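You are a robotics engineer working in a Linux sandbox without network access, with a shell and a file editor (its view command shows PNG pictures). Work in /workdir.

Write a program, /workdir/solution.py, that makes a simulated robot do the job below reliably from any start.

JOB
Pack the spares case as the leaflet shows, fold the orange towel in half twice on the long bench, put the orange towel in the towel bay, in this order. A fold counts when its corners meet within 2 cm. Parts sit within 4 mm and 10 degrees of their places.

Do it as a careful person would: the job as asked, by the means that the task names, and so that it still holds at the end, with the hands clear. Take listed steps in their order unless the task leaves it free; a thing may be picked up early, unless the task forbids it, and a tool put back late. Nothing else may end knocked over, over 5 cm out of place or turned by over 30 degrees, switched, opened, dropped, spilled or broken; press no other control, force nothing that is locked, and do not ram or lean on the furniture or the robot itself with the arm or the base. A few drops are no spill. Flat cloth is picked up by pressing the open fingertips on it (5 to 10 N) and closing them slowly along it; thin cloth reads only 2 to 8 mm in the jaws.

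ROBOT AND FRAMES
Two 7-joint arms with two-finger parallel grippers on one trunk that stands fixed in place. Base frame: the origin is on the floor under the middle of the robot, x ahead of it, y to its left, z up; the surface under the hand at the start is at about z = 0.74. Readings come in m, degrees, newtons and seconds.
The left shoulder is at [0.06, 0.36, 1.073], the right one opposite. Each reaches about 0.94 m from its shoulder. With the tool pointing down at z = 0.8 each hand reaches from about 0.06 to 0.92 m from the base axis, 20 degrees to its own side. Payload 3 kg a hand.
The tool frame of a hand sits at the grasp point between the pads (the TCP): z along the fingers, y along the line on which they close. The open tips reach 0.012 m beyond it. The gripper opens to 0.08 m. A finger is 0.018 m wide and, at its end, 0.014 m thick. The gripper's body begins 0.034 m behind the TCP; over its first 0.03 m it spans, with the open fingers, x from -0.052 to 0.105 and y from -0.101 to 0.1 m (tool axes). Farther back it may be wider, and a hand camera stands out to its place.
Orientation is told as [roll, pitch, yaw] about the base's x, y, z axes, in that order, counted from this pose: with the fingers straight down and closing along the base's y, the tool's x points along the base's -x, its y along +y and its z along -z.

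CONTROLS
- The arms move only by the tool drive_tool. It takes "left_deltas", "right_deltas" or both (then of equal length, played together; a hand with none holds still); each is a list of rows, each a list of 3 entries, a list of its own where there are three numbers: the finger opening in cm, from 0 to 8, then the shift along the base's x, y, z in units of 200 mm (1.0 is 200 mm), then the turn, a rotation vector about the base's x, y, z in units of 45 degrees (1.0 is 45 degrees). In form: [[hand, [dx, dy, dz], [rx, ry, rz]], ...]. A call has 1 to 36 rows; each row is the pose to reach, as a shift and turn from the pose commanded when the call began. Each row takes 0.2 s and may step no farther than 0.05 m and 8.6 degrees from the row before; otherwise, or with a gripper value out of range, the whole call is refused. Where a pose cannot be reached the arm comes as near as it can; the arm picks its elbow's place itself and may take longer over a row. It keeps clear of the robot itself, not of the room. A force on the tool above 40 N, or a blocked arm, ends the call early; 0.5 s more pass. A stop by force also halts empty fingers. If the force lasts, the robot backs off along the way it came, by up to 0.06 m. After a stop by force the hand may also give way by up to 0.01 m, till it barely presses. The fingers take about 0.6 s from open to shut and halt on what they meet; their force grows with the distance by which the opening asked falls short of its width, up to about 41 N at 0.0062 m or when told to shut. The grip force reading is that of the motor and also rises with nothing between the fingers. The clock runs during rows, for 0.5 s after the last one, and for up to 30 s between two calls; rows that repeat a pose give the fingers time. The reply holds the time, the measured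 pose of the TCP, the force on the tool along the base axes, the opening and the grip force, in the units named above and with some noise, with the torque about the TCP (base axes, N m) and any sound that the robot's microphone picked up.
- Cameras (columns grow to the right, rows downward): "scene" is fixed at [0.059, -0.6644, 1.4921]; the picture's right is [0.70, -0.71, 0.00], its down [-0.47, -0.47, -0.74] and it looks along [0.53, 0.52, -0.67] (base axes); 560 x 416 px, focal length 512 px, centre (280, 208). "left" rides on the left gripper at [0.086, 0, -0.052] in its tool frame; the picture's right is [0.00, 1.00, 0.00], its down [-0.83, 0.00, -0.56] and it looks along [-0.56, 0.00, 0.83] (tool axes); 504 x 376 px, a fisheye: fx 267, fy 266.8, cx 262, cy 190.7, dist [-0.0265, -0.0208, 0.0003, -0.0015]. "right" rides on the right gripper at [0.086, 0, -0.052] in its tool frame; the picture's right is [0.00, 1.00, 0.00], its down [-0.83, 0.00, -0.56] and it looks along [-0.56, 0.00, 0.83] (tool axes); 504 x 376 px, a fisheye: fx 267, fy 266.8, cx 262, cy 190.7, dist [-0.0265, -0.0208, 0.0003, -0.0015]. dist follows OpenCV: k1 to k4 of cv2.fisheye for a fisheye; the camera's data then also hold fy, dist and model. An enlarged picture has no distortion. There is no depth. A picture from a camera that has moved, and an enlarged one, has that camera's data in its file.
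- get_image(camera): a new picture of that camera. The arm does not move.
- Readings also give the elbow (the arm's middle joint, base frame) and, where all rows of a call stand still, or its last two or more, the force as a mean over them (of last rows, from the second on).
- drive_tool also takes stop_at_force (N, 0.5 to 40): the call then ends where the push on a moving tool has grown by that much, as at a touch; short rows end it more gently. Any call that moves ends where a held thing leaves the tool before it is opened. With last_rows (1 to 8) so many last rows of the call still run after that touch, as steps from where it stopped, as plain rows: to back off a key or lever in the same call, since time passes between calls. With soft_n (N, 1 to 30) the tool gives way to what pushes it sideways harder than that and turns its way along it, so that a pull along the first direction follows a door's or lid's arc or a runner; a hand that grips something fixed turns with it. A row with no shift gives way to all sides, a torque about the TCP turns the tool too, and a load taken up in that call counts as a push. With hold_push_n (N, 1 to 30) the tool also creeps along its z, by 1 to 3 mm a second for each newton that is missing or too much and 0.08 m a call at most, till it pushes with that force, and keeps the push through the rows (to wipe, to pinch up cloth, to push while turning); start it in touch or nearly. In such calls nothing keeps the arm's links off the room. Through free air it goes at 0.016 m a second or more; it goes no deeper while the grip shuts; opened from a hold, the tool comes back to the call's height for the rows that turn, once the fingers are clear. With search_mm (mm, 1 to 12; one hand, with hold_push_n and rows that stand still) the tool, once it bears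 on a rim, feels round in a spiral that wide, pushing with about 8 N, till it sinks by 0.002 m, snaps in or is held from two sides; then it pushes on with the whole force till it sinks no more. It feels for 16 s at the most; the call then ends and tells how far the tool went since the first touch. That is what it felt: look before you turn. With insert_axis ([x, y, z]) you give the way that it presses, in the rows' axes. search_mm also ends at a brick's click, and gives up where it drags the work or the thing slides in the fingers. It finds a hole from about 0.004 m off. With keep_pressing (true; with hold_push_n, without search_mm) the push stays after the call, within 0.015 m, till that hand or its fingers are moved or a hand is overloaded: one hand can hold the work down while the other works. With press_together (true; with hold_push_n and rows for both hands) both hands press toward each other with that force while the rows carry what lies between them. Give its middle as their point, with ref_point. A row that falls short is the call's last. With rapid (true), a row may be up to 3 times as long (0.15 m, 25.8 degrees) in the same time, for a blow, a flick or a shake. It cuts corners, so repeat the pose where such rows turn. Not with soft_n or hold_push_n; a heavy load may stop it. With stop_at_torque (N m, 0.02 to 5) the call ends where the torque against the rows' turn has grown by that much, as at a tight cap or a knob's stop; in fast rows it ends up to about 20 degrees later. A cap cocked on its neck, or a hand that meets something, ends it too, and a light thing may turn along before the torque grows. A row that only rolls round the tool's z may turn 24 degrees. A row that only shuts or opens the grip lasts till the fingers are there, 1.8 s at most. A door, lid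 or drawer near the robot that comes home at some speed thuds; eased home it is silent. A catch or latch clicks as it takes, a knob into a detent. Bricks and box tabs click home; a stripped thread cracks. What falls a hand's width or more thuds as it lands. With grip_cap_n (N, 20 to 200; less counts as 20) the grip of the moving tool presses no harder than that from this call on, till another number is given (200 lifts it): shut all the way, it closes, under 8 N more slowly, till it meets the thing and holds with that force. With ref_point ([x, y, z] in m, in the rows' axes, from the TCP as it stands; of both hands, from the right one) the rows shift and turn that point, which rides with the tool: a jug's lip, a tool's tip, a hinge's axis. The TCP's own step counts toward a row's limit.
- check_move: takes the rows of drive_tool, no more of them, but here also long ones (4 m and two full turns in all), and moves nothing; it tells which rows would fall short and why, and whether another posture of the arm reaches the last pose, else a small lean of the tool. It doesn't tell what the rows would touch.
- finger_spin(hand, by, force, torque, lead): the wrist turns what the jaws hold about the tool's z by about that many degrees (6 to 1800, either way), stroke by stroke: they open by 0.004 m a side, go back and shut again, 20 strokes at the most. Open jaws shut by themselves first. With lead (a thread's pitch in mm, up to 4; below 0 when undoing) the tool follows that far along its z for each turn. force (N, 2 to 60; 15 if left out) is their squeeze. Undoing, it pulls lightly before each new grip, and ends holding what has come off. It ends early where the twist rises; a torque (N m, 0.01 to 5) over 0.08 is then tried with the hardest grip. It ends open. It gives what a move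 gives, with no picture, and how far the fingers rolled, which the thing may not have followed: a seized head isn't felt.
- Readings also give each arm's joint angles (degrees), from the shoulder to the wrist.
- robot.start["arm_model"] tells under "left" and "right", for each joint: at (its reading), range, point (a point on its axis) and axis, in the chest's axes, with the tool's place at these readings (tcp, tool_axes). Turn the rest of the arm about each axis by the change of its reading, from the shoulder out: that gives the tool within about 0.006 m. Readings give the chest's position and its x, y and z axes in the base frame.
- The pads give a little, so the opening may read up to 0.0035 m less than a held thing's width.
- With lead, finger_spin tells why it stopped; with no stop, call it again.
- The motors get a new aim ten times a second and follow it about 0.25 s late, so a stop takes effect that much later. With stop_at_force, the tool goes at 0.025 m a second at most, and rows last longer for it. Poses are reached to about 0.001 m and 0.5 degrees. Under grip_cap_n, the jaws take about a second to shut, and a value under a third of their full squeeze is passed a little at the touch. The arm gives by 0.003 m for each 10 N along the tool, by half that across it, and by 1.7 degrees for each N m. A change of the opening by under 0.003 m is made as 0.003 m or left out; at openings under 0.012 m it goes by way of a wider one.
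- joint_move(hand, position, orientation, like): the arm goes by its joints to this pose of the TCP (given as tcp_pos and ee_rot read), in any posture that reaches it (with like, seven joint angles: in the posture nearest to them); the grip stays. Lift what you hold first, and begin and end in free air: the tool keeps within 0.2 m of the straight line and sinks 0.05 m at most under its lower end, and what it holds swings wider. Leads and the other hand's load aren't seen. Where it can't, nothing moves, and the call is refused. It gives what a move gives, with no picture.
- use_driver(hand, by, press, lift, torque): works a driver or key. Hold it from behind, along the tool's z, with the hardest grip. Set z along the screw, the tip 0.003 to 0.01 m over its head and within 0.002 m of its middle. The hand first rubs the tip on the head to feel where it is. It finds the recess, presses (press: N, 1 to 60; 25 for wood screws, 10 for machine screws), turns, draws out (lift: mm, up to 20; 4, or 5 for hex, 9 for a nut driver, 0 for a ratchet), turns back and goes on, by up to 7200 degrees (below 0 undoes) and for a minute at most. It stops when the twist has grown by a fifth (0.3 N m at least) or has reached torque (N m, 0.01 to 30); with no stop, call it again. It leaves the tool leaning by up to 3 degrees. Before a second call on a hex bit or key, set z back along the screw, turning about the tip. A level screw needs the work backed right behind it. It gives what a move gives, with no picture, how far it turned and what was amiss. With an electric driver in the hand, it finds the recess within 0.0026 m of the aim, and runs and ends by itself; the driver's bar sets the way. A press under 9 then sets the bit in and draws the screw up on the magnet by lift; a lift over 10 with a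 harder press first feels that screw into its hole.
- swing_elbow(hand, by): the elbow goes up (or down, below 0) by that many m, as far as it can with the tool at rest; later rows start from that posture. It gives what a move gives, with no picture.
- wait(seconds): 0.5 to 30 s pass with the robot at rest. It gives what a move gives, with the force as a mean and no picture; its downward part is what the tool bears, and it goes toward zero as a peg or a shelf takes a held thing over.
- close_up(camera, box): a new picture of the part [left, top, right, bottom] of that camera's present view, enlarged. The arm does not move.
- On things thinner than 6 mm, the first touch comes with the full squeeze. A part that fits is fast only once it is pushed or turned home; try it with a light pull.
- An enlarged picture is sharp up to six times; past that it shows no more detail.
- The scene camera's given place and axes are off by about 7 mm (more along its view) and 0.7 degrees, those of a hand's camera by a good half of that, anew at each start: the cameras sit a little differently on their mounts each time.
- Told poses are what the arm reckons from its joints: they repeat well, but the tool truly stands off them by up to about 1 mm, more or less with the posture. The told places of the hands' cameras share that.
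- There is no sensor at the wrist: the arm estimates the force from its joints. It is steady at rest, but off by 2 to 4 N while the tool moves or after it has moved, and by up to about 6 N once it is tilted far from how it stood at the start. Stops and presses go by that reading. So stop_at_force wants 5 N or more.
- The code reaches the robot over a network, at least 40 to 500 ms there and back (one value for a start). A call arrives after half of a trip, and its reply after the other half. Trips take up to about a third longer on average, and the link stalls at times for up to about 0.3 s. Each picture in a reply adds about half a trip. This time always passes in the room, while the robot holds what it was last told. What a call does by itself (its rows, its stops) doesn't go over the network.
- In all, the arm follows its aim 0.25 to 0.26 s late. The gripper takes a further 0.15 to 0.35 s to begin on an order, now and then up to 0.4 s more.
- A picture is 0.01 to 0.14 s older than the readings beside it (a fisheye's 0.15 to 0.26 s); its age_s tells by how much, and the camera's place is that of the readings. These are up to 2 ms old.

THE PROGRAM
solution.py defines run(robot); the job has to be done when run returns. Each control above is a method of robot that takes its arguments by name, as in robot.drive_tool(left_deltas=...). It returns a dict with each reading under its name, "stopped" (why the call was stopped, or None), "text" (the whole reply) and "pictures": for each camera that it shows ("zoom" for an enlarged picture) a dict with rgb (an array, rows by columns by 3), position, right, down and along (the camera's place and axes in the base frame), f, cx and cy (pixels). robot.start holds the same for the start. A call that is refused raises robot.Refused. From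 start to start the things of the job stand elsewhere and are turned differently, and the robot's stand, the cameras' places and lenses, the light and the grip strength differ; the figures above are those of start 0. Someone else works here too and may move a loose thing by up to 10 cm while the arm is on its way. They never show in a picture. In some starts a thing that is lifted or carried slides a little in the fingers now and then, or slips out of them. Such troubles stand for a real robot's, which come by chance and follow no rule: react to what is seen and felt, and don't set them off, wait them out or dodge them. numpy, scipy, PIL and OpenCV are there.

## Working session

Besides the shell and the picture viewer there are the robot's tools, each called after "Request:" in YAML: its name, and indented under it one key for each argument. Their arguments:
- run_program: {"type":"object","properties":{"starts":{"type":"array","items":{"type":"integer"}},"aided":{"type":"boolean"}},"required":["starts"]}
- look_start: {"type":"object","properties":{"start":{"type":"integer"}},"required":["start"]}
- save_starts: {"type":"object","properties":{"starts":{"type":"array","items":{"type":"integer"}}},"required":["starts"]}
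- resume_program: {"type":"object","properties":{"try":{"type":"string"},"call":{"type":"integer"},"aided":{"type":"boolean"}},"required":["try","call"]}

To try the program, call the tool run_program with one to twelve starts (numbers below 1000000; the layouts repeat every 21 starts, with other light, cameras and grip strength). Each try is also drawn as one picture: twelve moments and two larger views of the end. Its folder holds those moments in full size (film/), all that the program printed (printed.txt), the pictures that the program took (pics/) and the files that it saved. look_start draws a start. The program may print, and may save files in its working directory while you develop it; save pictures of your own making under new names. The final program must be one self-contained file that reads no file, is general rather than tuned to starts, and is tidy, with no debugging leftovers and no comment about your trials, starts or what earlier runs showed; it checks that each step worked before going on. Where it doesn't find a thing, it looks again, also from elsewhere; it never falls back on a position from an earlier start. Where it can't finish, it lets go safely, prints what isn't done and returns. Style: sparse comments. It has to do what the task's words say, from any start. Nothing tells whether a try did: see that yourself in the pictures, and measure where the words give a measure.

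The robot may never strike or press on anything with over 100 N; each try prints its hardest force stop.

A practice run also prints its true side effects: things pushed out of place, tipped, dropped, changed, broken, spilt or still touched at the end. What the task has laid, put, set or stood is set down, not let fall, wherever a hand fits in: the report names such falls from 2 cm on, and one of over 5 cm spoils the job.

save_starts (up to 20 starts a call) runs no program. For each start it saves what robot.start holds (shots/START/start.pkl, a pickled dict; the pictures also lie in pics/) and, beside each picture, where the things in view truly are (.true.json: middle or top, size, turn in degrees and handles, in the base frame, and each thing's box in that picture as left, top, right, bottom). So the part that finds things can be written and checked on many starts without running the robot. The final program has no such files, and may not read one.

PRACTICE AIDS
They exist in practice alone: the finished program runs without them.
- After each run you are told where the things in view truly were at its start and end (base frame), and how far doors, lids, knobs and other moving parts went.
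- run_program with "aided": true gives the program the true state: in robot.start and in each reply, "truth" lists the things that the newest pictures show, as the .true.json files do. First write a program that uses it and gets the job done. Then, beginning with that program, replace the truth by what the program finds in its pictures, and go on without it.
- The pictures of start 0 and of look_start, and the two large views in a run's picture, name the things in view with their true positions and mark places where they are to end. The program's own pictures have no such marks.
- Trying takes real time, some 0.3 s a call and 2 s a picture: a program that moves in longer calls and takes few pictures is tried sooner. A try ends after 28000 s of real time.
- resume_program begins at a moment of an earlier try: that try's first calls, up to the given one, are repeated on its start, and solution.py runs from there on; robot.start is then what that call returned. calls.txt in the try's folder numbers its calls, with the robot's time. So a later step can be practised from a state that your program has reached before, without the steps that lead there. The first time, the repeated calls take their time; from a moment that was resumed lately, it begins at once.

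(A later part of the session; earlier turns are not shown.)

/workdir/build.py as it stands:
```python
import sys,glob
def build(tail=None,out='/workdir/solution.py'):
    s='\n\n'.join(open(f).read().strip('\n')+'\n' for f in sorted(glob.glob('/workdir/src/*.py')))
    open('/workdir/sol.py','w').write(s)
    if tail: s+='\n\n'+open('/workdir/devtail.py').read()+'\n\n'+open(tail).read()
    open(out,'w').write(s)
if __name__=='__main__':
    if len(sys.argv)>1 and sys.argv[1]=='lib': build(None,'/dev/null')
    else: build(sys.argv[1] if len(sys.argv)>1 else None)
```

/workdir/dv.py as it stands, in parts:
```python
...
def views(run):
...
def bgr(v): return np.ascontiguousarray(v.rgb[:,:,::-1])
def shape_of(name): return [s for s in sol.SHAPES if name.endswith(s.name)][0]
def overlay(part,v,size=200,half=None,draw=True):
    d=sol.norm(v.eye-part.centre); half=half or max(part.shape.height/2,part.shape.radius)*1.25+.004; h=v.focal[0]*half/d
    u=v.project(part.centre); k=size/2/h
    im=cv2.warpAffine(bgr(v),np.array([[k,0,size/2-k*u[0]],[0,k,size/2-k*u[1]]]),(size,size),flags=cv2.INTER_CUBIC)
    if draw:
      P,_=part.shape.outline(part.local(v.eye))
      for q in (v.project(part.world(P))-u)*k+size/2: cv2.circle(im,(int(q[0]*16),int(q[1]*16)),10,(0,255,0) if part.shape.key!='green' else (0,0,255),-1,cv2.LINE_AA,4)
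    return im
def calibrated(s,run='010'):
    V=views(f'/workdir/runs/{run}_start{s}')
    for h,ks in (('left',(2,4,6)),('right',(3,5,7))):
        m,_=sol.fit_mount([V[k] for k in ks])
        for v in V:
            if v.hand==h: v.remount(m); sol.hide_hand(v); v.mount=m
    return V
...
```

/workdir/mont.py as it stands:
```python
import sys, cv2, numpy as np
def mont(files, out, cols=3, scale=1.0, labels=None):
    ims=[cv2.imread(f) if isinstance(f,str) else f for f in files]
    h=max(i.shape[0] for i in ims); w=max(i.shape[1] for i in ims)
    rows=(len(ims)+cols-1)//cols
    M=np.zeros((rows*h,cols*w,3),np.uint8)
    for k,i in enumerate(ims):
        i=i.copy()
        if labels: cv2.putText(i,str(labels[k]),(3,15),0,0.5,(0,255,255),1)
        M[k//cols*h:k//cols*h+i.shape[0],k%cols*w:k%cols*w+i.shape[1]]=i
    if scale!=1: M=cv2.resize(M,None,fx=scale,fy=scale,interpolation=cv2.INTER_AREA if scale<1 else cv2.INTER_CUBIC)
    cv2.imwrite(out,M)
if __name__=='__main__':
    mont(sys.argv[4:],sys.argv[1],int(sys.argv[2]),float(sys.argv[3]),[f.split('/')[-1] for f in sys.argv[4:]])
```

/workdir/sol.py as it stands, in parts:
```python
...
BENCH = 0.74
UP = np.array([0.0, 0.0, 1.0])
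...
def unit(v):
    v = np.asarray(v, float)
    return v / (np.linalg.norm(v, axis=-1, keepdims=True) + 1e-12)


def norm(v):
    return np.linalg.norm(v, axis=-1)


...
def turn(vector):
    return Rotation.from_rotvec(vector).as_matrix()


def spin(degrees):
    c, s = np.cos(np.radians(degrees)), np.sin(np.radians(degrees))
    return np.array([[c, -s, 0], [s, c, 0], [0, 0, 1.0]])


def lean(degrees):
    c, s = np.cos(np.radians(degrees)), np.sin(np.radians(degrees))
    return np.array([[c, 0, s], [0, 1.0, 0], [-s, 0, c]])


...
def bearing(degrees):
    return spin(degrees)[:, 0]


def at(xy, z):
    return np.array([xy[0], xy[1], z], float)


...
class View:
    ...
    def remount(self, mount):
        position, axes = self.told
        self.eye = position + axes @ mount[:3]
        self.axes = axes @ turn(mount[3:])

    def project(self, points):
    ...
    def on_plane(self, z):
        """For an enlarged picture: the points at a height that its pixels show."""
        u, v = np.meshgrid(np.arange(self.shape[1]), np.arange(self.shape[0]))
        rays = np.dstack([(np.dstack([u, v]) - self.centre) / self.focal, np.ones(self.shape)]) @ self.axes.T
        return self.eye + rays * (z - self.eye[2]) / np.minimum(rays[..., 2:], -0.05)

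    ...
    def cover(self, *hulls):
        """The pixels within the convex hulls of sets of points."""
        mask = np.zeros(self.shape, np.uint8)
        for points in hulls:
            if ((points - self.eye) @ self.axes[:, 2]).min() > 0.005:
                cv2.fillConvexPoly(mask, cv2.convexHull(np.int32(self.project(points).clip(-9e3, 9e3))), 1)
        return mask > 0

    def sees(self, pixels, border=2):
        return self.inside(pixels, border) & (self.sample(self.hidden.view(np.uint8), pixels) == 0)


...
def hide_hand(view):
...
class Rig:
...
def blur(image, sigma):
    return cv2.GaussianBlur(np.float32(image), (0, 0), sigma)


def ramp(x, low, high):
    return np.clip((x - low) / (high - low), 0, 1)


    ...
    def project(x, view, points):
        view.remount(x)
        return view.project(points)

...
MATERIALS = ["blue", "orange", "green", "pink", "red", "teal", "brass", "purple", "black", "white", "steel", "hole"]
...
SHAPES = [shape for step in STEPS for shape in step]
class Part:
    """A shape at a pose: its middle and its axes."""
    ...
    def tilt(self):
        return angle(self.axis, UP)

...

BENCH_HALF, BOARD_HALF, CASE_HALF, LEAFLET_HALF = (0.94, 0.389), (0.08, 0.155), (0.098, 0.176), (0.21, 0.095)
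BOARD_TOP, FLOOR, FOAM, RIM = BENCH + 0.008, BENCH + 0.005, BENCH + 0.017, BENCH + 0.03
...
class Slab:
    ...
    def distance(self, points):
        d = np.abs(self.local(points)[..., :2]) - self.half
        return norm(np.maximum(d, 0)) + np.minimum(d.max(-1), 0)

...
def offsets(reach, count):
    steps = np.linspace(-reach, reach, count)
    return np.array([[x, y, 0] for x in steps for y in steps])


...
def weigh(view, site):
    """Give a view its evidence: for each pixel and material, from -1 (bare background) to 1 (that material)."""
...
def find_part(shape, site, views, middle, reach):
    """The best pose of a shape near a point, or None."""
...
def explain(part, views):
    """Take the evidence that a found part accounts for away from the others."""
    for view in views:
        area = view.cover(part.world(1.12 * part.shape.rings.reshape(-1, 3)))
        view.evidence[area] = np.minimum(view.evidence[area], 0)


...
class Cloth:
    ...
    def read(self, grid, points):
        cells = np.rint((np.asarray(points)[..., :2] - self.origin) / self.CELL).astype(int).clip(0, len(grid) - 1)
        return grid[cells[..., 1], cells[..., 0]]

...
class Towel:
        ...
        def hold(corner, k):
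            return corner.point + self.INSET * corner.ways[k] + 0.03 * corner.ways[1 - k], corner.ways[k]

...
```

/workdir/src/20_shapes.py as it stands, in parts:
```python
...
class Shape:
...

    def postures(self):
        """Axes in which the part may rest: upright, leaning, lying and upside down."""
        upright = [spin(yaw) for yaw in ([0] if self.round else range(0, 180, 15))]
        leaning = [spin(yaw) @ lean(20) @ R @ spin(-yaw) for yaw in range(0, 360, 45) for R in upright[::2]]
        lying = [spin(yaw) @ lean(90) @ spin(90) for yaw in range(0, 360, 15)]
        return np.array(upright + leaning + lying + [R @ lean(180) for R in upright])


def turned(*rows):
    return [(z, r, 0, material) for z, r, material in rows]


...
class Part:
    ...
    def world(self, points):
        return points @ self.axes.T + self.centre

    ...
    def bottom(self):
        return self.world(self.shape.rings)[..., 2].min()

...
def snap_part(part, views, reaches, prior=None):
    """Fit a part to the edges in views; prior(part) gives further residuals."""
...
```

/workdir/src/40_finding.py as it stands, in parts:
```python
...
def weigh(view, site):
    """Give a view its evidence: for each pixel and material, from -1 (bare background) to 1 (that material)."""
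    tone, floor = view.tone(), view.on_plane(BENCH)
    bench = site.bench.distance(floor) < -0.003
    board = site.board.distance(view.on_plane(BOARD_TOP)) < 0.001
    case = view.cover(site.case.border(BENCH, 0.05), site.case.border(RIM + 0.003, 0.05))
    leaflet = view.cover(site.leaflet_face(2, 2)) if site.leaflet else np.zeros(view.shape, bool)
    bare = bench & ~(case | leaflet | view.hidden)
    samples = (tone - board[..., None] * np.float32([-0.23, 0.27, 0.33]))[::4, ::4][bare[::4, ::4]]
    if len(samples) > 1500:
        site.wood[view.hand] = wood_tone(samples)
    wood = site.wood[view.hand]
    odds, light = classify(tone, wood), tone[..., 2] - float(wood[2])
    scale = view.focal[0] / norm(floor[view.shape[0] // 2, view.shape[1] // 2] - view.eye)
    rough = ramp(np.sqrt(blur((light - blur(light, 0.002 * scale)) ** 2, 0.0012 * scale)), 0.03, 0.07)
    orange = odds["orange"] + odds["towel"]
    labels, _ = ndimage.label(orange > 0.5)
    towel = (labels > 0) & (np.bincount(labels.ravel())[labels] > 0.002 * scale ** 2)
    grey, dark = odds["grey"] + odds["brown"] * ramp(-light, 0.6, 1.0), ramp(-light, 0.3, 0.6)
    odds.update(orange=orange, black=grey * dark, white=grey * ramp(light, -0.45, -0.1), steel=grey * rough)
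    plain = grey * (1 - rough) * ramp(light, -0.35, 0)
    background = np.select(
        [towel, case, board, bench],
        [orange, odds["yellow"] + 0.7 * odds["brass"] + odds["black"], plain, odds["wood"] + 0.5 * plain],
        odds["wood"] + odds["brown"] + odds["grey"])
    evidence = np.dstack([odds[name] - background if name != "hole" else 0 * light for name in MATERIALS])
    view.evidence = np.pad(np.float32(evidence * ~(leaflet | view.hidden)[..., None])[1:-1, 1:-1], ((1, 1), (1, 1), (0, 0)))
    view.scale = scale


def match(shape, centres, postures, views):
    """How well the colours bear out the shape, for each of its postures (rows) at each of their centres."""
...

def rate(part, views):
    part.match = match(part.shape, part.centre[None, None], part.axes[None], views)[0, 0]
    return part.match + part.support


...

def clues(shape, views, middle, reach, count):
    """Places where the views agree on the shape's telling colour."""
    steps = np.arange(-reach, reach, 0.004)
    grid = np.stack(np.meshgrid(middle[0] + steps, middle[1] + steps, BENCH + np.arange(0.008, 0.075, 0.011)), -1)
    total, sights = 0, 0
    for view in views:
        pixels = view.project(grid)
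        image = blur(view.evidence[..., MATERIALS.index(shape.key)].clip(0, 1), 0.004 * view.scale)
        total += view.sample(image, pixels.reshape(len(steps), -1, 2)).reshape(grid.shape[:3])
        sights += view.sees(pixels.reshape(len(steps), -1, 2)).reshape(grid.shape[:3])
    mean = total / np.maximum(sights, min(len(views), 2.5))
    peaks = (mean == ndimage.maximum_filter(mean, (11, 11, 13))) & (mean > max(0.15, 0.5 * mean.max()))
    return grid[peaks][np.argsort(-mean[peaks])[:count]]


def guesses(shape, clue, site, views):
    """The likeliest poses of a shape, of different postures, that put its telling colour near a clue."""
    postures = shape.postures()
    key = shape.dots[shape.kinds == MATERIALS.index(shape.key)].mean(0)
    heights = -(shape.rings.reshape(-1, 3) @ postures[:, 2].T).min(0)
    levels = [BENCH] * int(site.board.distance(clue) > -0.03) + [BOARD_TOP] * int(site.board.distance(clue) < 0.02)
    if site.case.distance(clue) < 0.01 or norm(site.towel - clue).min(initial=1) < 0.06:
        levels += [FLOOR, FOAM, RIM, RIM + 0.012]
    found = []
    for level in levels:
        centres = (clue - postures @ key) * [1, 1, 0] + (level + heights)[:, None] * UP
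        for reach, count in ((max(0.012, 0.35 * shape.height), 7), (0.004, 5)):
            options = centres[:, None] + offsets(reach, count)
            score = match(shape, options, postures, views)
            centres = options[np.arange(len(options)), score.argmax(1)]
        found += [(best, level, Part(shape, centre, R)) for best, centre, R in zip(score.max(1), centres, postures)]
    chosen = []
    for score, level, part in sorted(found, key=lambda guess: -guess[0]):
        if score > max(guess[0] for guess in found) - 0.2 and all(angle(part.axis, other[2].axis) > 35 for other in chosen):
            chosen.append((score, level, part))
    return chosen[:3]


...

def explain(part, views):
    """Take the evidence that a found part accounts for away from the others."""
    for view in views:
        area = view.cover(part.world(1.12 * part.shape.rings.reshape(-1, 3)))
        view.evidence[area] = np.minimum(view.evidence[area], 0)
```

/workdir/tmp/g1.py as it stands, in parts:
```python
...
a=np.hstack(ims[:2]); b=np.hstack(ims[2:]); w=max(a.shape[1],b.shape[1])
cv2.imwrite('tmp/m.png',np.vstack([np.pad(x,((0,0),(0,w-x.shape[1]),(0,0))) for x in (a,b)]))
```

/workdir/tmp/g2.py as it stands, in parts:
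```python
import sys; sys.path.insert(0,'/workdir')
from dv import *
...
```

```bash
cd /workdir && sed -i 's/= (0.94, 0.389), (0.08/= (0.95, 0.399), (0.08/' src/30_site.py && python3 build.py lib && python3 tmp/g2.py | cut -c1-40 | head -4; cat >> dv.py <<'E'

def dataset(s):
    run,site,M=pickle.load(open('/workdir/tmp/sites.pkl','rb'))[s]; V=views(run)
    for v in V: v.remount(M[v.hand]); sol.hide_hand(v)
    return V,site,V[-1].truth
def tpart(T,sh): return [t for n,t in T.items() if n.endswith(sh.name)][0]
LAYOUTS=[s for s in range(21) if s!=2]
E
cat > tmp/f2.py <<'E'
import sys; sys.path.insert(0,'/workdir')
from dv import *
from sol import *
import time, sol
np.set_printoptions(precision=1,suppress=True)
bad=[]; n=0
for s in ([int(a) for a in sys.argv[1:]] or LAYOUTS):
    V,site,T=dataset(s); vs=V[10:16]; t=time.time()
    for v in vs: weigh(v,site)
    for sh in sorted(SHAPES,key=lambda sh:MATERIALS.index(sh.key)):
        p=find_part(sh,site,vs,site.board.centre,.36); tp=tpart(T,sh); n+=1
        if p is None: print(s,sh.name,'NONE'); continue
        explain(p,vs); e=norm(p.centre-tp['centre'])*1000; tilt=p.tilt()
        if sh.key=='blue': tilt=min(tilt,180-tilt)
        if e>3 or abs(tilt-tp['tilt'])>10 or p.support<.55 or p.match<.3:
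            print(s,'%-16s err %.1f tilt %.0f/%d m %.2f s %.2f'%(sh.name,e,tilt,tp['tilt'],p.match,p.support),'<<<' if e>4 or abs(tilt-tp['tilt'])>10 else '')
            if e>4 or abs(tilt-tp['tilt'])>10:
                tr=Part(sh,tp['centre'],np.eye(3)); v=min(vs,key=lambda v:norm(v.project(tr.centre)-252)); v2=min(vs,key=lambda v:norm(v.project(p.centre)-252))
                im=np.hstack([overlay(tr,v,100,draw=False),overlay(p,v2,100)]); cv2.putText(im,'%d'%s,(2,12),0,.45,(255,255,255),1); bad.append(im)
print(len(bad),'bad of',n,time.time()-t)
while len(bad)%6: bad.append(bad[0]*0)
if bad: cv2.imwrite('tmp/m.png',np.vstack([np.hstack(bad[i:i+6]) for i in range(0,len(bad),6)]))
E
python3 tmp/f2.py
```

```text
0 bench [ 3.2 -0.8] -0.1 case [  4. -10.
1 bench [-0.2  0.1] 0.3 case [-1. -8.] 0
2 bench [-0.   2.6] 0.1 case [ 5. -8.] 1
3 bench [ 0.7 -0. ] -0.0 case [ 9. -4.] 
0 valve insert     err 0.6 tilt 175/0 m 0.42 s 0.59 <<<
1 inflator nipple  err 4.9 tilt 14/0 m 0.44 s 0.52 <<<
4 seal pot         err 6.0 tilt 17/0 m 0.57 s 0.70 <<<
4 marker beacon    err 3.1 tilt 1/0 m 0.41 s 0.63 
4 valve insert     err 1.6 tilt 176/0 m 0.48 s 0.65 <<<
4 torch battery    err 2.0 tilt 180/0 m 0.51 s 0.85 <<<
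4 inflator nipple  err 25.7 tilt 94/0 m 0.50 s 0.39 <<<
5 mouthpiece       err 1.6 tilt 1/0 m 1.12 s 0.50 
5 inflator nipple  err 2.3 tilt 11/0 m 0.54 s 0.57 <<<
6 seal pot         err 5.1 tilt 15/0 m 0.57 s 0.69 <<<
6 valve insert     err 2.3 tilt 175/0 m 0.70 s 0.66 <<<
6 valve stopper    err 1.2 tilt 10/0 m 0.69 s 0.74 <<<
6 inflator nipple  err 105.5 tilt 82/0 m 0.61 s 0.44 <<<
7 mouthpiece       err 3.1 tilt 10/0 m 1.04 s 0.57 <<<
7 valve insert     err 3.4 tilt 89/0 m 0.55 s 0.48 <<<
7 inflator nipple  err 141.1 tilt 70/0 m 0.45 s 0.45 <<<
8 seal pot         err 5.0 tilt 16/0 m 0.49 s 0.68 <<<
8 valve insert     err 4.9 tilt 89/0 m 0.49 s 0.47 <<<
8 torch battery    err 2.0 tilt 180/0 m 0.51 s 0.94 <<<
8 inflator nipple  err 24.7 tilt 100/0 m 0.65 s 0.46 <<<
9 marker beacon    err 3.0 tilt 0/0 m 0.51 s 0.74 
9 valve insert     err 3.4 tilt 86/0 m 0.44 s 0.47 <<<
9 inflator nipple  err 242.9 tilt 13/90 m 0.48 s 0.40 <<<
10 valve insert     err 0.8 tilt 179/0 m 0.62 s 0.73 <<<
12 defog bottle     err 1.6 tilt 0/0 m 0.50 s 0.14 
12 valve insert     err 2.2 tilt 173/0 m 0.63 s 0.75 <<<
12 inflator nipple  err 204.5 tilt 78/90 m 0.57 s 0.39 <<<
13 mouthpiece       err 1.4 tilt 6/0 m 1.08 s 0.55 
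13 valve insert     err 1.8 tilt 174/0 m 0.42 s 0.72 <<<
13 inflator nipple  err 263.7 tilt 90/90 m 0.60 s 0.38 <<<
14 seal pot         err 5.5 tilt 18/0 m 0.59 s 0.69 <<<
14 valve insert     err 5.0 tilt 85/0 m 0.43 s 0.45 <<<
14 inflator nipple  err 4.2 tilt 176/0 m 0.40 s 0.61 <<<
15 valve insert     err 2.9 tilt 85/0 m 0.41 s 0.54 <<<
15 torch battery    err 2.5 tilt 180/0 m 0.47 s 0.82 <<<
15 valve stopper    err 1.7 tilt 13/0 m 0.56 s 0.80 <<<
15 inflator nipple  err 1.4 tilt 16/0 m 0.34 s 0.58 <<<
16 seal pot         err 5.1 tilt 16/0 m 0.60 s 0.73 <<<
16 mouthpiece       err 2.5 tilt 4/0 m 1.10 s 0.45 
16 inflator nipple  err 42.9 tilt 4/0 m 0.38 s 0.35 <<<
17 inflator nipple  err 3.3 tilt 171/0 m 0.42 s 0.68 <<<
18 seal pot         err 4.5 tilt 20/0 m 0.61 s 0.73 <<<
18 marker beacon    err 3.0 tilt 1/0 m 0.64 s 0.52 
18 valve stopper    err 2.3 tilt 12/0 m 0.66 s 0.80 <<<
18 inflator nipple  err 4.0 tilt 179/0 m 0.30 s 0.61 <<<
19 seal pot         err 6.8 tilt 22/0 m 0.52 s 0.66 <<<
19 mouthpiece       err 1.7 tilt 2/0 m 0.90 s 0.38 
19 torch battery    err 1.5 tilt 180/0 m 0.52 s 0.84 <<<
19 inflator nipple  err 340.8 tilt 93/90 m 0.54 s 0.40 <<<
20 mouthpiece       err 2.9 tilt 4/0 m 0.95 s 0.49 
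20 valve insert     err 5.0 tilt 86/0 m 0.61 s 0.45 <<<
20 torch battery    err 1.2 tilt 180/0 m 0.45 s 0.80 <<<
20 inflator nipple  err 121.0 tilt 80/0 m 0.57 s 0.42 <<<
44 bad of 200 3.4546563625335693
```

View /workdir/tmp/m.png

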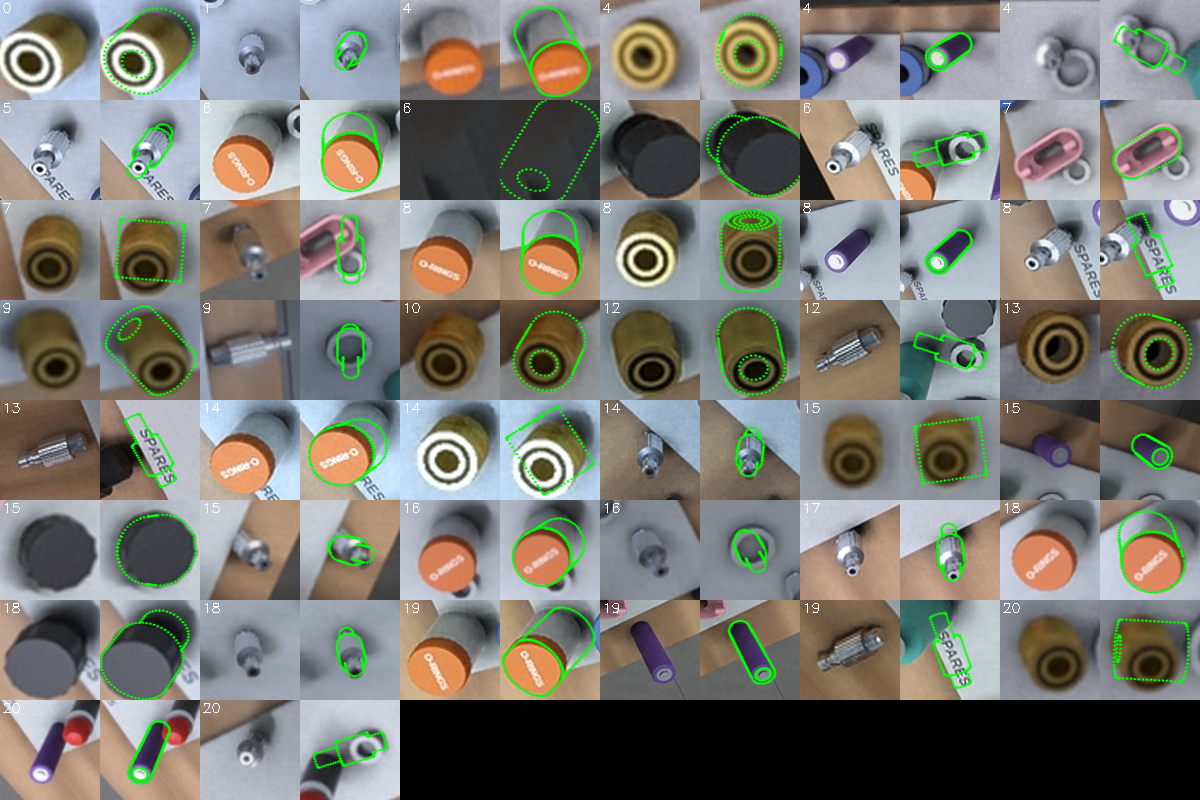

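```bash
cd /workdir && cat > tmp/g3.py <<'E'
import sys; sys.path.insert(0,'/workdir')
from dv import *
from sol import *
rows=[]
for s in (4,13):
    V,site,T=dataset(s); vs=V[10:16]
    for v in vs: weigh(v,site)
    rows.append(np.hstack([bgr(vs[2]),bgr(vs[3]),cv2.cvtColor(np.uint8((vs[3].evidence[...,MATERIALS.index('steel')]+1)*127),cv2.COLOR_GRAY2BGR)]))
cv2.imwrite('tmp/m.png',np.vstack(rows))
E
python3 tmp/g3.py
```

```text
(no output)
```

View /workdir/tmp/m.png

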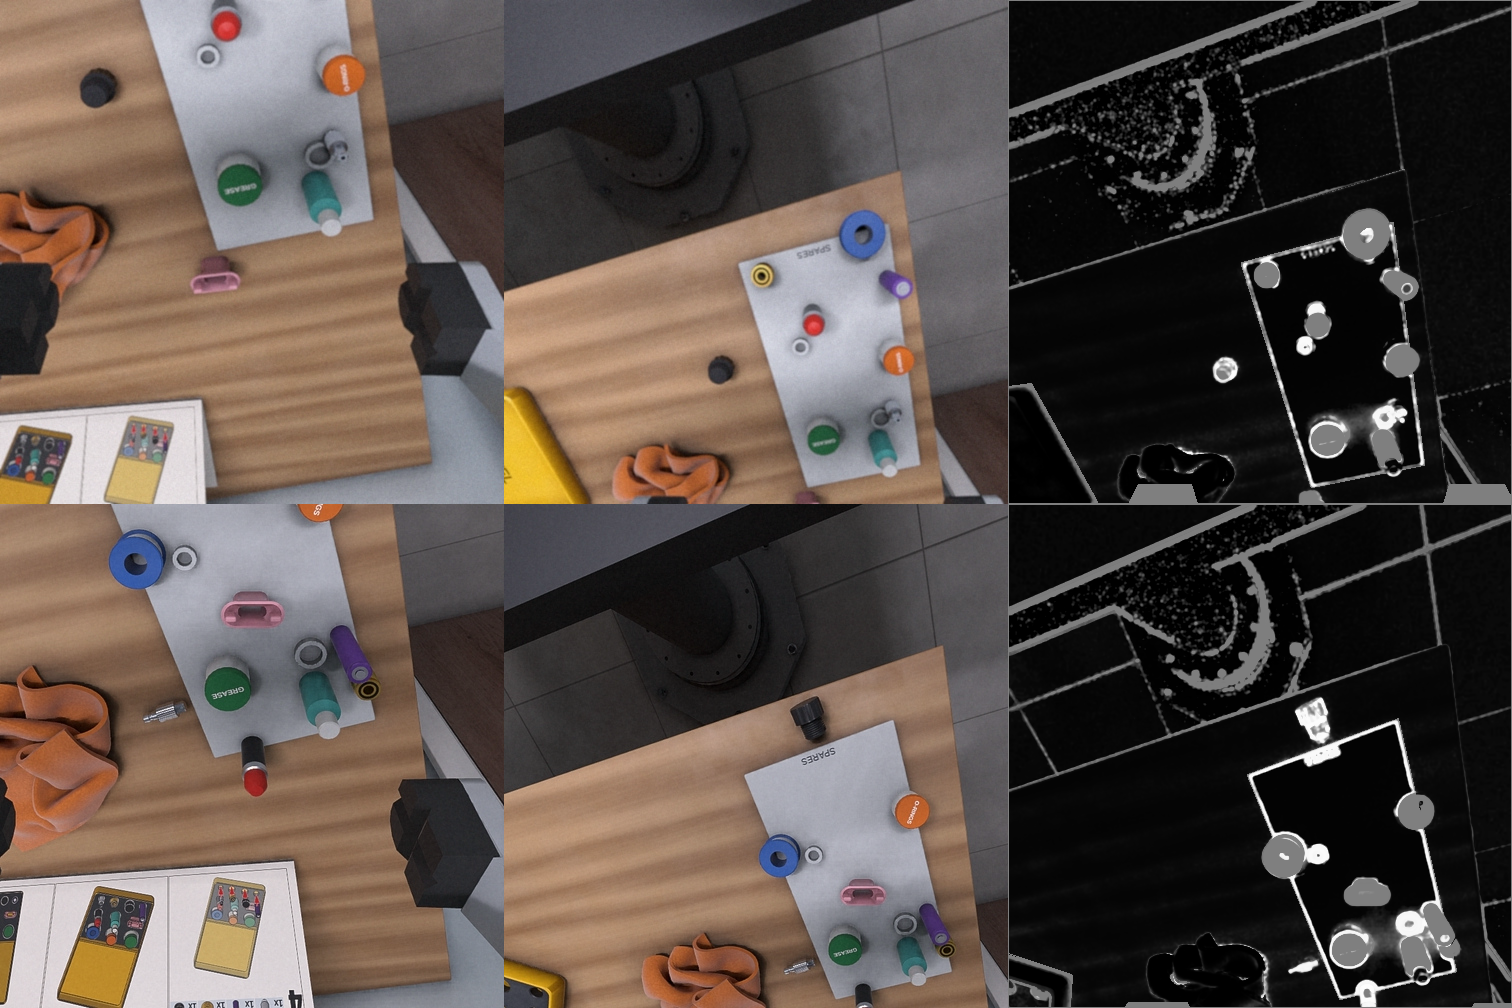

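```bash
cd /workdir && python3 - <<'E'
s=open('src/40_finding.py').read()
a=s.index('def rate(part'); b=s.index('def clues(')
s=s[:a]+'''class Rest:
    """One way for a shape to rest: how likely it is, the height under it, its postures and what else must hold."""

    def __init__(self, odds, level, postures, rule=lambda part: [], give=0.002):
        self.odds, self.level, self.postures, self.rule, self.give = odds, level, np.array(postures), rule, give

    def prior(self, part):
        return np.r_[(part.bottom() - self.level) / self.give, self.rule(part)]


def rests(shape, spot, site):
    standing = [spin(yaw) for yaw in ([0] if shape.round else range(0, 180, 15))]
    inverted = [R @ lean(180) for R in standing]
    lying = [[spin(yaw) @ lean(90) @ spin(90) for yaw in range(first, first + 180, 15)] for first in (0, 180)]
    edge, found = site.board.distance(spot), []

    def plumb(part):
        return part.axis[:2] / 0.01

    def propped(part):
        foot = part.world(-shape.height / 2 * UP)
        return [np.cross(out, part.axis)[2] / 0.1,
                (at(foot - site.board.distance(foot) * out, BOARD_TOP) - foot) @ part.axis / 0.001]

    for level in [BENCH] * int(edge > -0.02) + [BOARD_TOP] * int(edge < 0.02):
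        aside = 0.1 * (level > BENCH)
        found += [Rest(0, level, standing, plumb), Rest(-0.1 - aside, level, inverted, plumb)]
        found += [Rest(-0.05 - aside, level, half, lambda part: [part.axis[2] / 0.15]) for half in lying]
    if abs(edge) < 0.035 and shape.r[:3].max() > 0.012:
        out = unit([site.board.distance(spot + step) - edge for step in np.eye(3) * 1e-3])
        found.append(Rest(-0.06, BENCH, [turn(np.radians(18) * np.cross(UP, out)) @ R for R in standing], propped))
    if site.case.distance(spot) < 0.01 or norm(site.towel - spot).min(initial=1) < 0.05:
        leaning = [turn(np.radians(30) * bearing(yaw)) @ R for yaw in range(0, 360, 45) for R in standing[::2]]
        found += [Rest(-0.12, level, postures, give=0.008) for level in (FLOOR, FOAM, RIM + 0.005)
                  for postures in (standing + leaning, inverted, *lying)]
    return found


'''+s[b:]
a=s.index('def guesses('); b=s.index('def explain(')
s=s[:a]+'''def guess(shape, clue, rest, views):
    """The pose at rest that has the shape's telling colour near a clue and matches best."""
    key = shape.dots[shape.kinds == MATERIALS.index(shape.key)].mean(0)
    heights = -(shape.rings.reshape(-1, 3) @ rest.postures[:, 2].T).min(0)
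    centres = (clue - rest.postures @ key) * [1, 1, 0] + (rest.level + heights)[:, None] * UP
    for reach, count in ((max(0.012, 0.35 * shape.height), 7), (0.004, 5)):
        options = centres[:, None] + offsets(reach, count)
        score = match(shape, options, rest.postures, views)
        centres = options[np.arange(len(options)), score.argmax(1)]
    best = score.max(1).argmax()
    return score.max(), Part(shape, centres[best], rest.postures[best])


def settle(part, rest, views, reaches):
    part = snap_part(part, views, reaches, rest.prior)
    part.rest, part.match = rest, match(part.shape, part.centre[None, None], part.axes[None], views)[0, 0]
    part.score = part.support + 0.5 * min(part.match, 0.7) + rest.odds - 0.01 * norm(rest.prior(part)) ** 2
    return part


def find_part(shape, site, views, middle, reach):
    """The best pose of a shape near a point, or None."""
    many = 3 if shape.key == "steel" else 1
    options = [(*guess(shape, clue, rest, views), rest) for clue in clues(shape, views, middle, reach, 4 * many)
               for rest in rests(shape, clue, site)]
    options.sort(key=lambda option: -option[0] - 2 * option[2].odds)
    parts = [settle(part, rest, views, [0.005, 0.003, 0.002])
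             for score, part, rest in options[:6 * many] if score > max(0.4 * options[0][0], 0.05)]
    return max(parts, key=lambda part: part.score, default=None)


'''+s[b:]
s=s.replace('''    board = site.board.distance(view.on_plane(BOARD_TOP)) < 0.001
''','''    top = site.board.distance(view.on_plane(BOARD_TOP))
    board = top < 0.001
''')
s=s.replace('''steel=grey * rough)
''','''steel=grey * np.where(top > 0.005, 1, rough * (top < -0.005)))
''')
s=s.replace('''    plain = grey * (1 - rough) * ramp(light, -0.35, 0)
''','''    plain = grey * (1 - rough) * ramp(light, -0.35, 0)
''')
s=s.replace("peaks = (mean == ndimage.maximum_filter(mean, (11, 11, 13))) & (mean > max(0.15, 0.5 * mean.max()))","peaks = (mean == ndimage.maximum_filter(mean, (9, 9, 13))) & (mean > max(0.12, 0.3 * mean.max()))")
s=s.replace("area = view.cover(part.world(1.12 * part.shape.rings.reshape(-1, 3)))","area = blur(view.cover(part.world(part.shape.rings.reshape(-1, 3))), 0.002 * view.scale) > 0.08")
open('src/40_finding.py','w').write(s)
s=open('src/20_shapes.py').read()
a=s.index('    def postures(self)'); b=s.index('def turned(')
s=s[:a].rstrip()+'\n\n\n'+s[b:]
open('src/20_shapes.py','w').write(s)
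E
python3 build.py lib; python3 tmp/f2.py
```

```text
0 valve insert     err 1.3 tilt 0/0 m 0.35 s 0.49 
0 inflator nipple  err 1.4 tilt 0/0 m 0.29 s 0.68 
1 line spool       err 3.0 tilt 1/19 m 0.75 s 0.55 <<<
3 inflator nipple  err 1.2 tilt 0/0 m 0.25 s 0.70 
4 valve insert     err 7.0 tilt 94/0 m 0.44 s 0.49 <<<
4 inflator nipple  err 25.7 tilt 94/0 m 0.50 s 0.37 <<<
5 mouthpiece       err 1.5 tilt 0/0 m 1.12 s 0.51 
5 inflator nipple  err 2.1 tilt 0/0 m 0.50 s 0.47 
6 valve insert     err 3.3 tilt 0/0 m 0.65 s 0.60 
6 inflator nipple  err 7.1 tilt 0/0 m 0.27 s 0.51 <<<
7 mouthpiece       err 3.7 tilt 0/0 m 1.06 s 0.50 
7 inflator nipple  err 384.1 tilt 96/0 m 0.58 s 0.39 <<<
8 inflator nipple  err 6.9 tilt 0/0 m 0.27 s 0.57 <<<
9 marker beacon    err 3.0 tilt 0/0 m 0.49 s 0.75 
10 valve insert     err 3.3 tilt 0/0 m 0.49 s 0.59 
10 inflator nipple  err 0.5 tilt 0/0 m 0.26 s 0.56 
11 mouthpiece       err 1.0 tilt 1/0 m 1.12 s 0.55 
11 inflator nipple  err 1.4 tilt 0/0 m 0.29 s 0.64 
12 valve stopper    err 0.9 tilt 0/0 m 0.69 s 0.46 
13 mouthpiece       err 2.4 tilt 0/0 m 1.09 s 0.47 
14 marker beacon    err 3.7 tilt 0/0 m 0.54 s 0.58 
14 inflator nipple  err 371.8 tilt 0/0 m 0.55 s 0.31 <<<
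15 inflator nipple  err 525.3 tilt 0/0 m 0.77 s 0.19 <<<
16 mouthpiece       err 2.7 tilt 0/0 m 1.10 s 0.44 
16 inflator nipple  err 1.0 tilt 0/0 m 0.20 s 0.60 
17 inflator nipple  err 1.1 tilt 0/0 m 0.21 s 0.67 
18 marker beacon    err 3.1 tilt 0/0 m 0.62 s 0.78 
19 mouthpiece       err 2.0 tilt 0/0 m 0.90 s 0.39 
19 inflator nipple  err 0.7 tilt 98/90 m 0.25 s 0.60 
20 seal pot         err 1.8 tilt 87/90 m 0.48 s 0.45 
20 mouthpiece       err 3.1 tilt 0/0 m 1.05 s 0.47 
20 inflator nipple  err 0.9 tilt 0/0 m 0.29 s 0.54 
8 bad of 200 4.501081943511963
```

```bash
cd /workdir && cat > tmp/f3.py <<'E'
import sys; sys.path.insert(0,'/workdir')
from dv import *
from sol import *
rows=[]
for a in sys.argv[1:]:
    s,name=a.split(':'); s=int(s); V,site,T=dataset(s); vs=V[10:16]
    for v in vs: weigh(v,site)
    for sh in sorted(SHAPES,key=lambda sh:MATERIALS.index(sh.key)):
        if name in sh.name: break
        explain(find_part(sh,site,vs,site.board.centre,.36),vs)
    tp=tpart(T,sh); c=np.array(tp['centre']); cl=clues(sh,vs,site.board.centre,.36,20); d=norm((cl-c)[:,:2])
    print(a,'clue rank',d.argmin(),round(d.min()*1000),len(cl))
    for r in rests(sh,cl[d.argmin()],site):
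        sc,p=guess(sh,cl[d.argmin()],r,vs); q=settle(p,r,vs,[.005,.003,.002])
        print('    odds %.2f lev %.3f  guess %.2f e %.1f -> e %.1f tilt %.0f m %.2f s %.2f score %.2f'%(r.odds,r.level,sc,norm(p.centre-c)*1000,norm(q.centre-c)*1000,q.tilt(),q.match,q.support,q.score))
    tr=Part(sh,c,np.eye(3)); w=[v for v in vs if v.sees(v.project(c[None]),15)[0]]
    row=[overlay(tr,v,130,draw=False) for v in w]+[overlay(tr,v,130) for v in w]
    rows.append(np.hstack((row+[row[0]*0]*10)[:10]))
cv2.imwrite('tmp/m.png',np.vstack(rows))
E
python3 tmp/f3.py 4:nipple 6:nipple 7:nipple 14:nipple 15:nipple 1:spool 4:insert
```

```text
4:nipple clue rank 1 23 3
    odds 0.00 lev 0.748  guess 0.36 e 16.7 -> e 17.9 tilt 0 m 0.32 s 0.27 score 0.43
    odds -0.20 lev 0.748  guess 0.34 e 16.2 -> e 17.9 tilt 180 m 0.25 s 0.27 score 0.18
    odds -0.15 lev 0.748  guess 0.53 e 23.4 -> e 23.8 tilt 89 m 0.51 s 0.35 score 0.45
    odds -0.15 lev 0.748  guess 0.51 e 26.1 -> e 25.7 tilt 94 m 0.50 s 0.37 score 0.47
6:nipple clue rank 2 6 5
    odds 0.00 lev 0.740  guess 0.27 e 8.6 -> e 7.1 tilt 0 m 0.27 s 0.51 score 0.64
    odds -0.10 lev 0.740  guess 0.28 e 8.6 -> e 7.1 tilt 180 m 0.24 s 0.46 score 0.48
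    odds -0.05 lev 0.740  guess 0.26 e 23.4 -> e 22.4 tilt 87 m 0.25 s 0.29 score 0.37
    odds -0.05 lev 0.740  guess 0.27 e 24.7 -> e 23.2 tilt 85 m 0.25 s 0.25 score 0.32
    odds 0.00 lev 0.748  guess 0.27 e 4.3 -> e 2.7 tilt 0 m 0.23 s 0.45 score 0.56
    odds -0.20 lev 0.748  guess 0.22 e 4.3 -> e 2.8 tilt 180 m 0.20 s 0.54 score 0.43
    odds -0.15 lev 0.748  guess 0.19 e 15.6 -> e 15.6 tilt 89 m 0.16 s 0.37 score 0.30
    odds -0.15 lev 0.748  guess 0.21 e 19.0 -> e 20.0 tilt 93 m 0.21 s 0.28 score 0.23
7:nipple clue rank 0 1 8
    odds 0.00 lev 0.740  guess 0.11 e 1.2 -> e 1.2 tilt 0 m 0.10 s 0.53 score 0.57
    odds -0.10 lev 0.740  guess 0.08 e 1.0 -> e 3.7 tilt 180 m 0.07 s 0.53 score 0.42
    odds -0.05 lev 0.740  guess -0.33 e 13.9 -> e 10.8 tilt 82 m -0.31 s 0.28 score 0.06
    odds -0.05 lev 0.740  guess -0.31 e 13.6 -> e 11.2 tilt 97 m -0.29 s 0.30 score 0.09
14:nipple clue rank 3 4 8
    odds 0.00 lev 0.740  guess 0.20 e 1.3 -> e 1.6 tilt 0 m 0.21 s 0.62 score 0.73
    odds -0.10 lev 0.740  guess 0.20 e 1.5 -> e 3.5 tilt 180 m 0.20 s 0.55 score 0.52
    odds -0.05 lev 0.740  guess -0.16 e 15.1 -> e 12.8 tilt 88 m -0.16 s 0.25 score 0.11
    odds -0.05 lev 0.740  guess -0.15 e 14.7 -> e 12.8 tilt 85 m -0.16 s 0.29 score 0.15
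    odds 0.00 lev 0.748  guess 0.17 e 8.6 -> e 3.2 tilt 0 m 0.23 s 0.53 score 0.56
    odds -0.20 lev 0.748  guess 0.12 e 8.6 -> e 4.5 tilt 180 m 0.18 s 0.46 score 0.29
    odds -0.15 lev 0.748  guess -0.12 e 8.4 -> e 7.7 tilt 90 m -0.12 s 0.28 score 0.07
    odds -0.15 lev 0.748  guess -0.11 e 6.9 -> e 6.4 tilt 85 m -0.13 s 0.28 score 0.07
15:nipple clue rank 2 2 6
    odds 0.00 lev 0.740  guess 0.20 e 0.6 -> e 0.9 tilt 0 m 0.20 s 0.63 score 0.72
    odds -0.10 lev 0.740  guess 0.16 e 0.9 -> e 3.8 tilt 180 m 0.16 s 0.57 score 0.50
    odds -0.05 lev 0.740  guess -0.15 e 13.6 -> e 12.0 tilt 89 m -0.20 s 0.38 score 0.23
    odds -0.05 lev 0.740  guess -0.16 e 13.4 -> e 12.5 tilt 88 m -0.16 s 0.26 score 0.13
    odds 0.00 lev 0.748  guess 0.12 e 8.5 -> e 2.5 tilt 0 m 0.19 s 0.60 score 0.60
    odds -0.20 lev 0.748  guess 0.08 e 8.5 -> e 2.9 tilt 180 m 0.12 s 0.46 score 0.24
    odds -0.15 lev 0.748  guess -0.11 e 6.9 -> e 8.6 tilt 92 m -0.18 s 0.35 score 0.09
    odds -0.15 lev 0.748  guess -0.13 e 5.7 -> e 6.0 tilt 100 m -0.12 s 0.34 score 0.11
1:spool clue rank 1 9 2
    odds 0.00 lev 0.740  guess 0.73 e 7.5 -> e 3.0 tilt 1 m 0.75 s 0.55 score 0.86
    odds -0.10 lev 0.740  guess 0.72 e 7.5 -> e 3.0 tilt 179 m 0.76 s 0.54 score 0.75
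    odds -0.05 lev 0.740  guess 0.33 e 2.4 -> e 2.0 tilt 89 m 0.33 s 0.27 score 0.37
    odds -0.05 lev 0.740  guess 0.33 e 2.4 -> e 2.0 tilt 92 m 0.33 s 0.26 score 0.35
    odds 0.00 lev 0.748  guess 0.76 e 3.2 -> e 1.7 tilt 0 m 0.75 s 0.51 score 0.83
    odds -0.20 lev 0.748  guess 0.76 e 3.2 -> e 1.8 tilt 180 m 0.76 s 0.52 score 0.64
    odds -0.15 lev 0.748  guess 0.29 e 11.3 -> e 11.0 tilt 89 m 0.28 s 0.30 score 0.29
    odds -0.15 lev 0.748  guess 0.28 e 11.0 -> e 7.5 tilt 95 m 0.33 s 0.29 score 0.24
    odds -0.06 lev 0.740  guess 0.82 e 1.1 -> e 0.9 tilt 20 m 0.83 s 0.55 score 0.84
4:insert clue rank 0 1 2
    odds 0.00 lev 0.740  guess 0.28 e 8.7 -> e 6.8 tilt 0 m 0.31 s 0.49 score 0.64
    odds -0.10 lev 0.740  guess 0.40 e 8.0 -> e 9.0 tilt 180 m 0.38 s 0.52 score 0.61
    odds -0.05 lev 0.740  guess 0.43 e 9.1 -> e 8.8 tilt 94 m 0.40 s 0.44 score 0.59
    odds -0.05 lev 0.740  guess 0.43 e 9.5 -> e 7.0 tilt 94 m 0.44 s 0.49 score 0.66
    odds 0.00 lev 0.748  guess 0.36 e 0.9 -> e 3.3 tilt 0 m 0.36 s 0.50 score 0.65
    odds -0.20 lev 0.748  guess 0.48 e 0.9 -> e 1.8 tilt 180 m 0.48 s 0.64 score 0.68
    odds -0.15 lev 0.748  guess 0.48 e 3.0 -> e 5.7 tilt 90 m 0.46 s 0.52 score 0.57
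    odds -0.15 lev 0.748  guess 0.49 e 3.1 -> e 3.2 tilt 93 m 0.49 s 0.42 score 0.50
```

View /workdir/tmp/m.png

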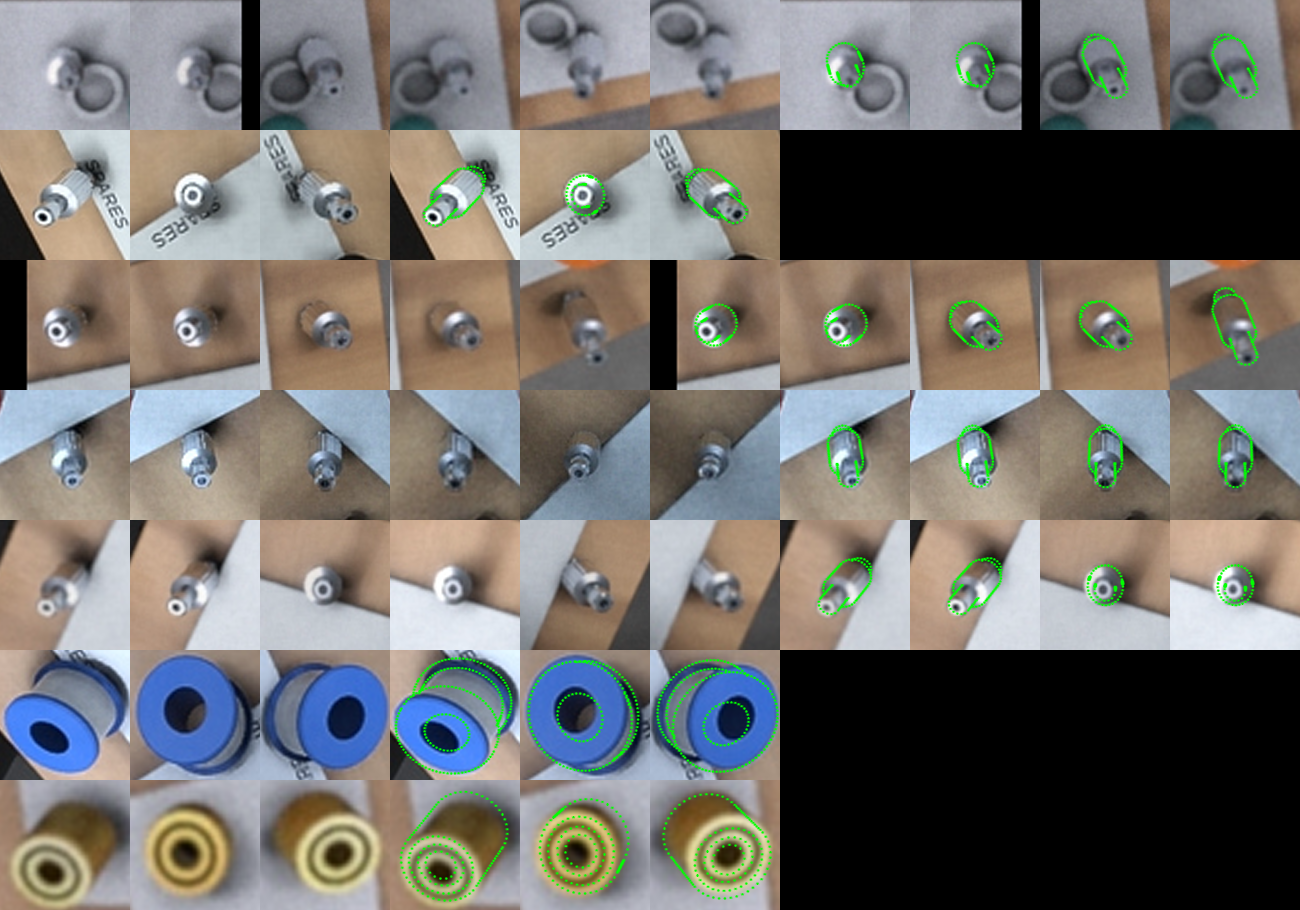

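```bash
cd /workdir && cat > tmp/g4.py <<'E'
import sys; sys.path.insert(0,'/workdir')
from dv import *
from sol import *
V,site,T=dataset(8)
for sh in SHAPES:
    t=tpart(T,sh); print(sh.name,t['size'],t['tilt'],t.get('foot_top_z'),'model',round(sh.radius*2,4),sh.height)
rows=[]
L=pickle.load(open('tmp/labels.pkl','rb'))
for name,ss in (('valve insert',(1,6,12,10)),('inflator nipple',(12,6,10,1)),('torch battery',(10,12,6,1))):
  row=[]
  for s in ss:
    V=calibrated(s); c,R=[(c,R) for n,c,R in L[s] if n==name][0]; p=Part(shape_of(name),c,R)
    w=sorted([v for v in V[8:] if v.dist is None and v.sees(v.project(c[None]),25)[0]],key=lambda v:-v.focal[0]/norm(v.eye-c))[:1]
    row+=[overlay(p,v,180,draw=d) for v in w for d in (False,True)]
  rows.append(np.hstack((row+[row[0]*0]*8)[:8]))
cv2.imwrite('tmp/m.png',np.vstack(rows))
E
python3 tmp/g4.py
```

```text
line spool [0.041, 0.041, 0.026] 0 [0.748, 0.774] model 0.041 0.026
seal pot [0.031, 0.031, 0.04] 0 [0.748, 0.788] model 0.031 0.04
grease pot [0.039, 0.039, 0.032] 17 [0.738, 0.783] model 0.039 0.032
mouthpiece [0.049, 0.023, 0.039] 0 [0.748, 0.787] model 0.049 0.039
marker beacon [0.022, 0.022, 0.062] 0 [0.748, 0.81] model 0.022 0.062
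defog bottle [0.027, 0.027, 0.069] 0 [0.748, 0.817] model 0.027 0.069
valve insert [0.022, 0.022, 0.024] 0 [0.748, 0.772] model 0.022 0.024
valve stopper [0.029, 0.029, 0.03] 0 [0.748, 0.778] model 0.0286 0.03
inflator nipple [0.016, 0.016, 0.043] 0 [0.748, 0.791] model 0.0154 0.043
torch battery [0.018, 0.018, 0.065] 0 [0.748, 0.813] model 0.018 0.0645
```

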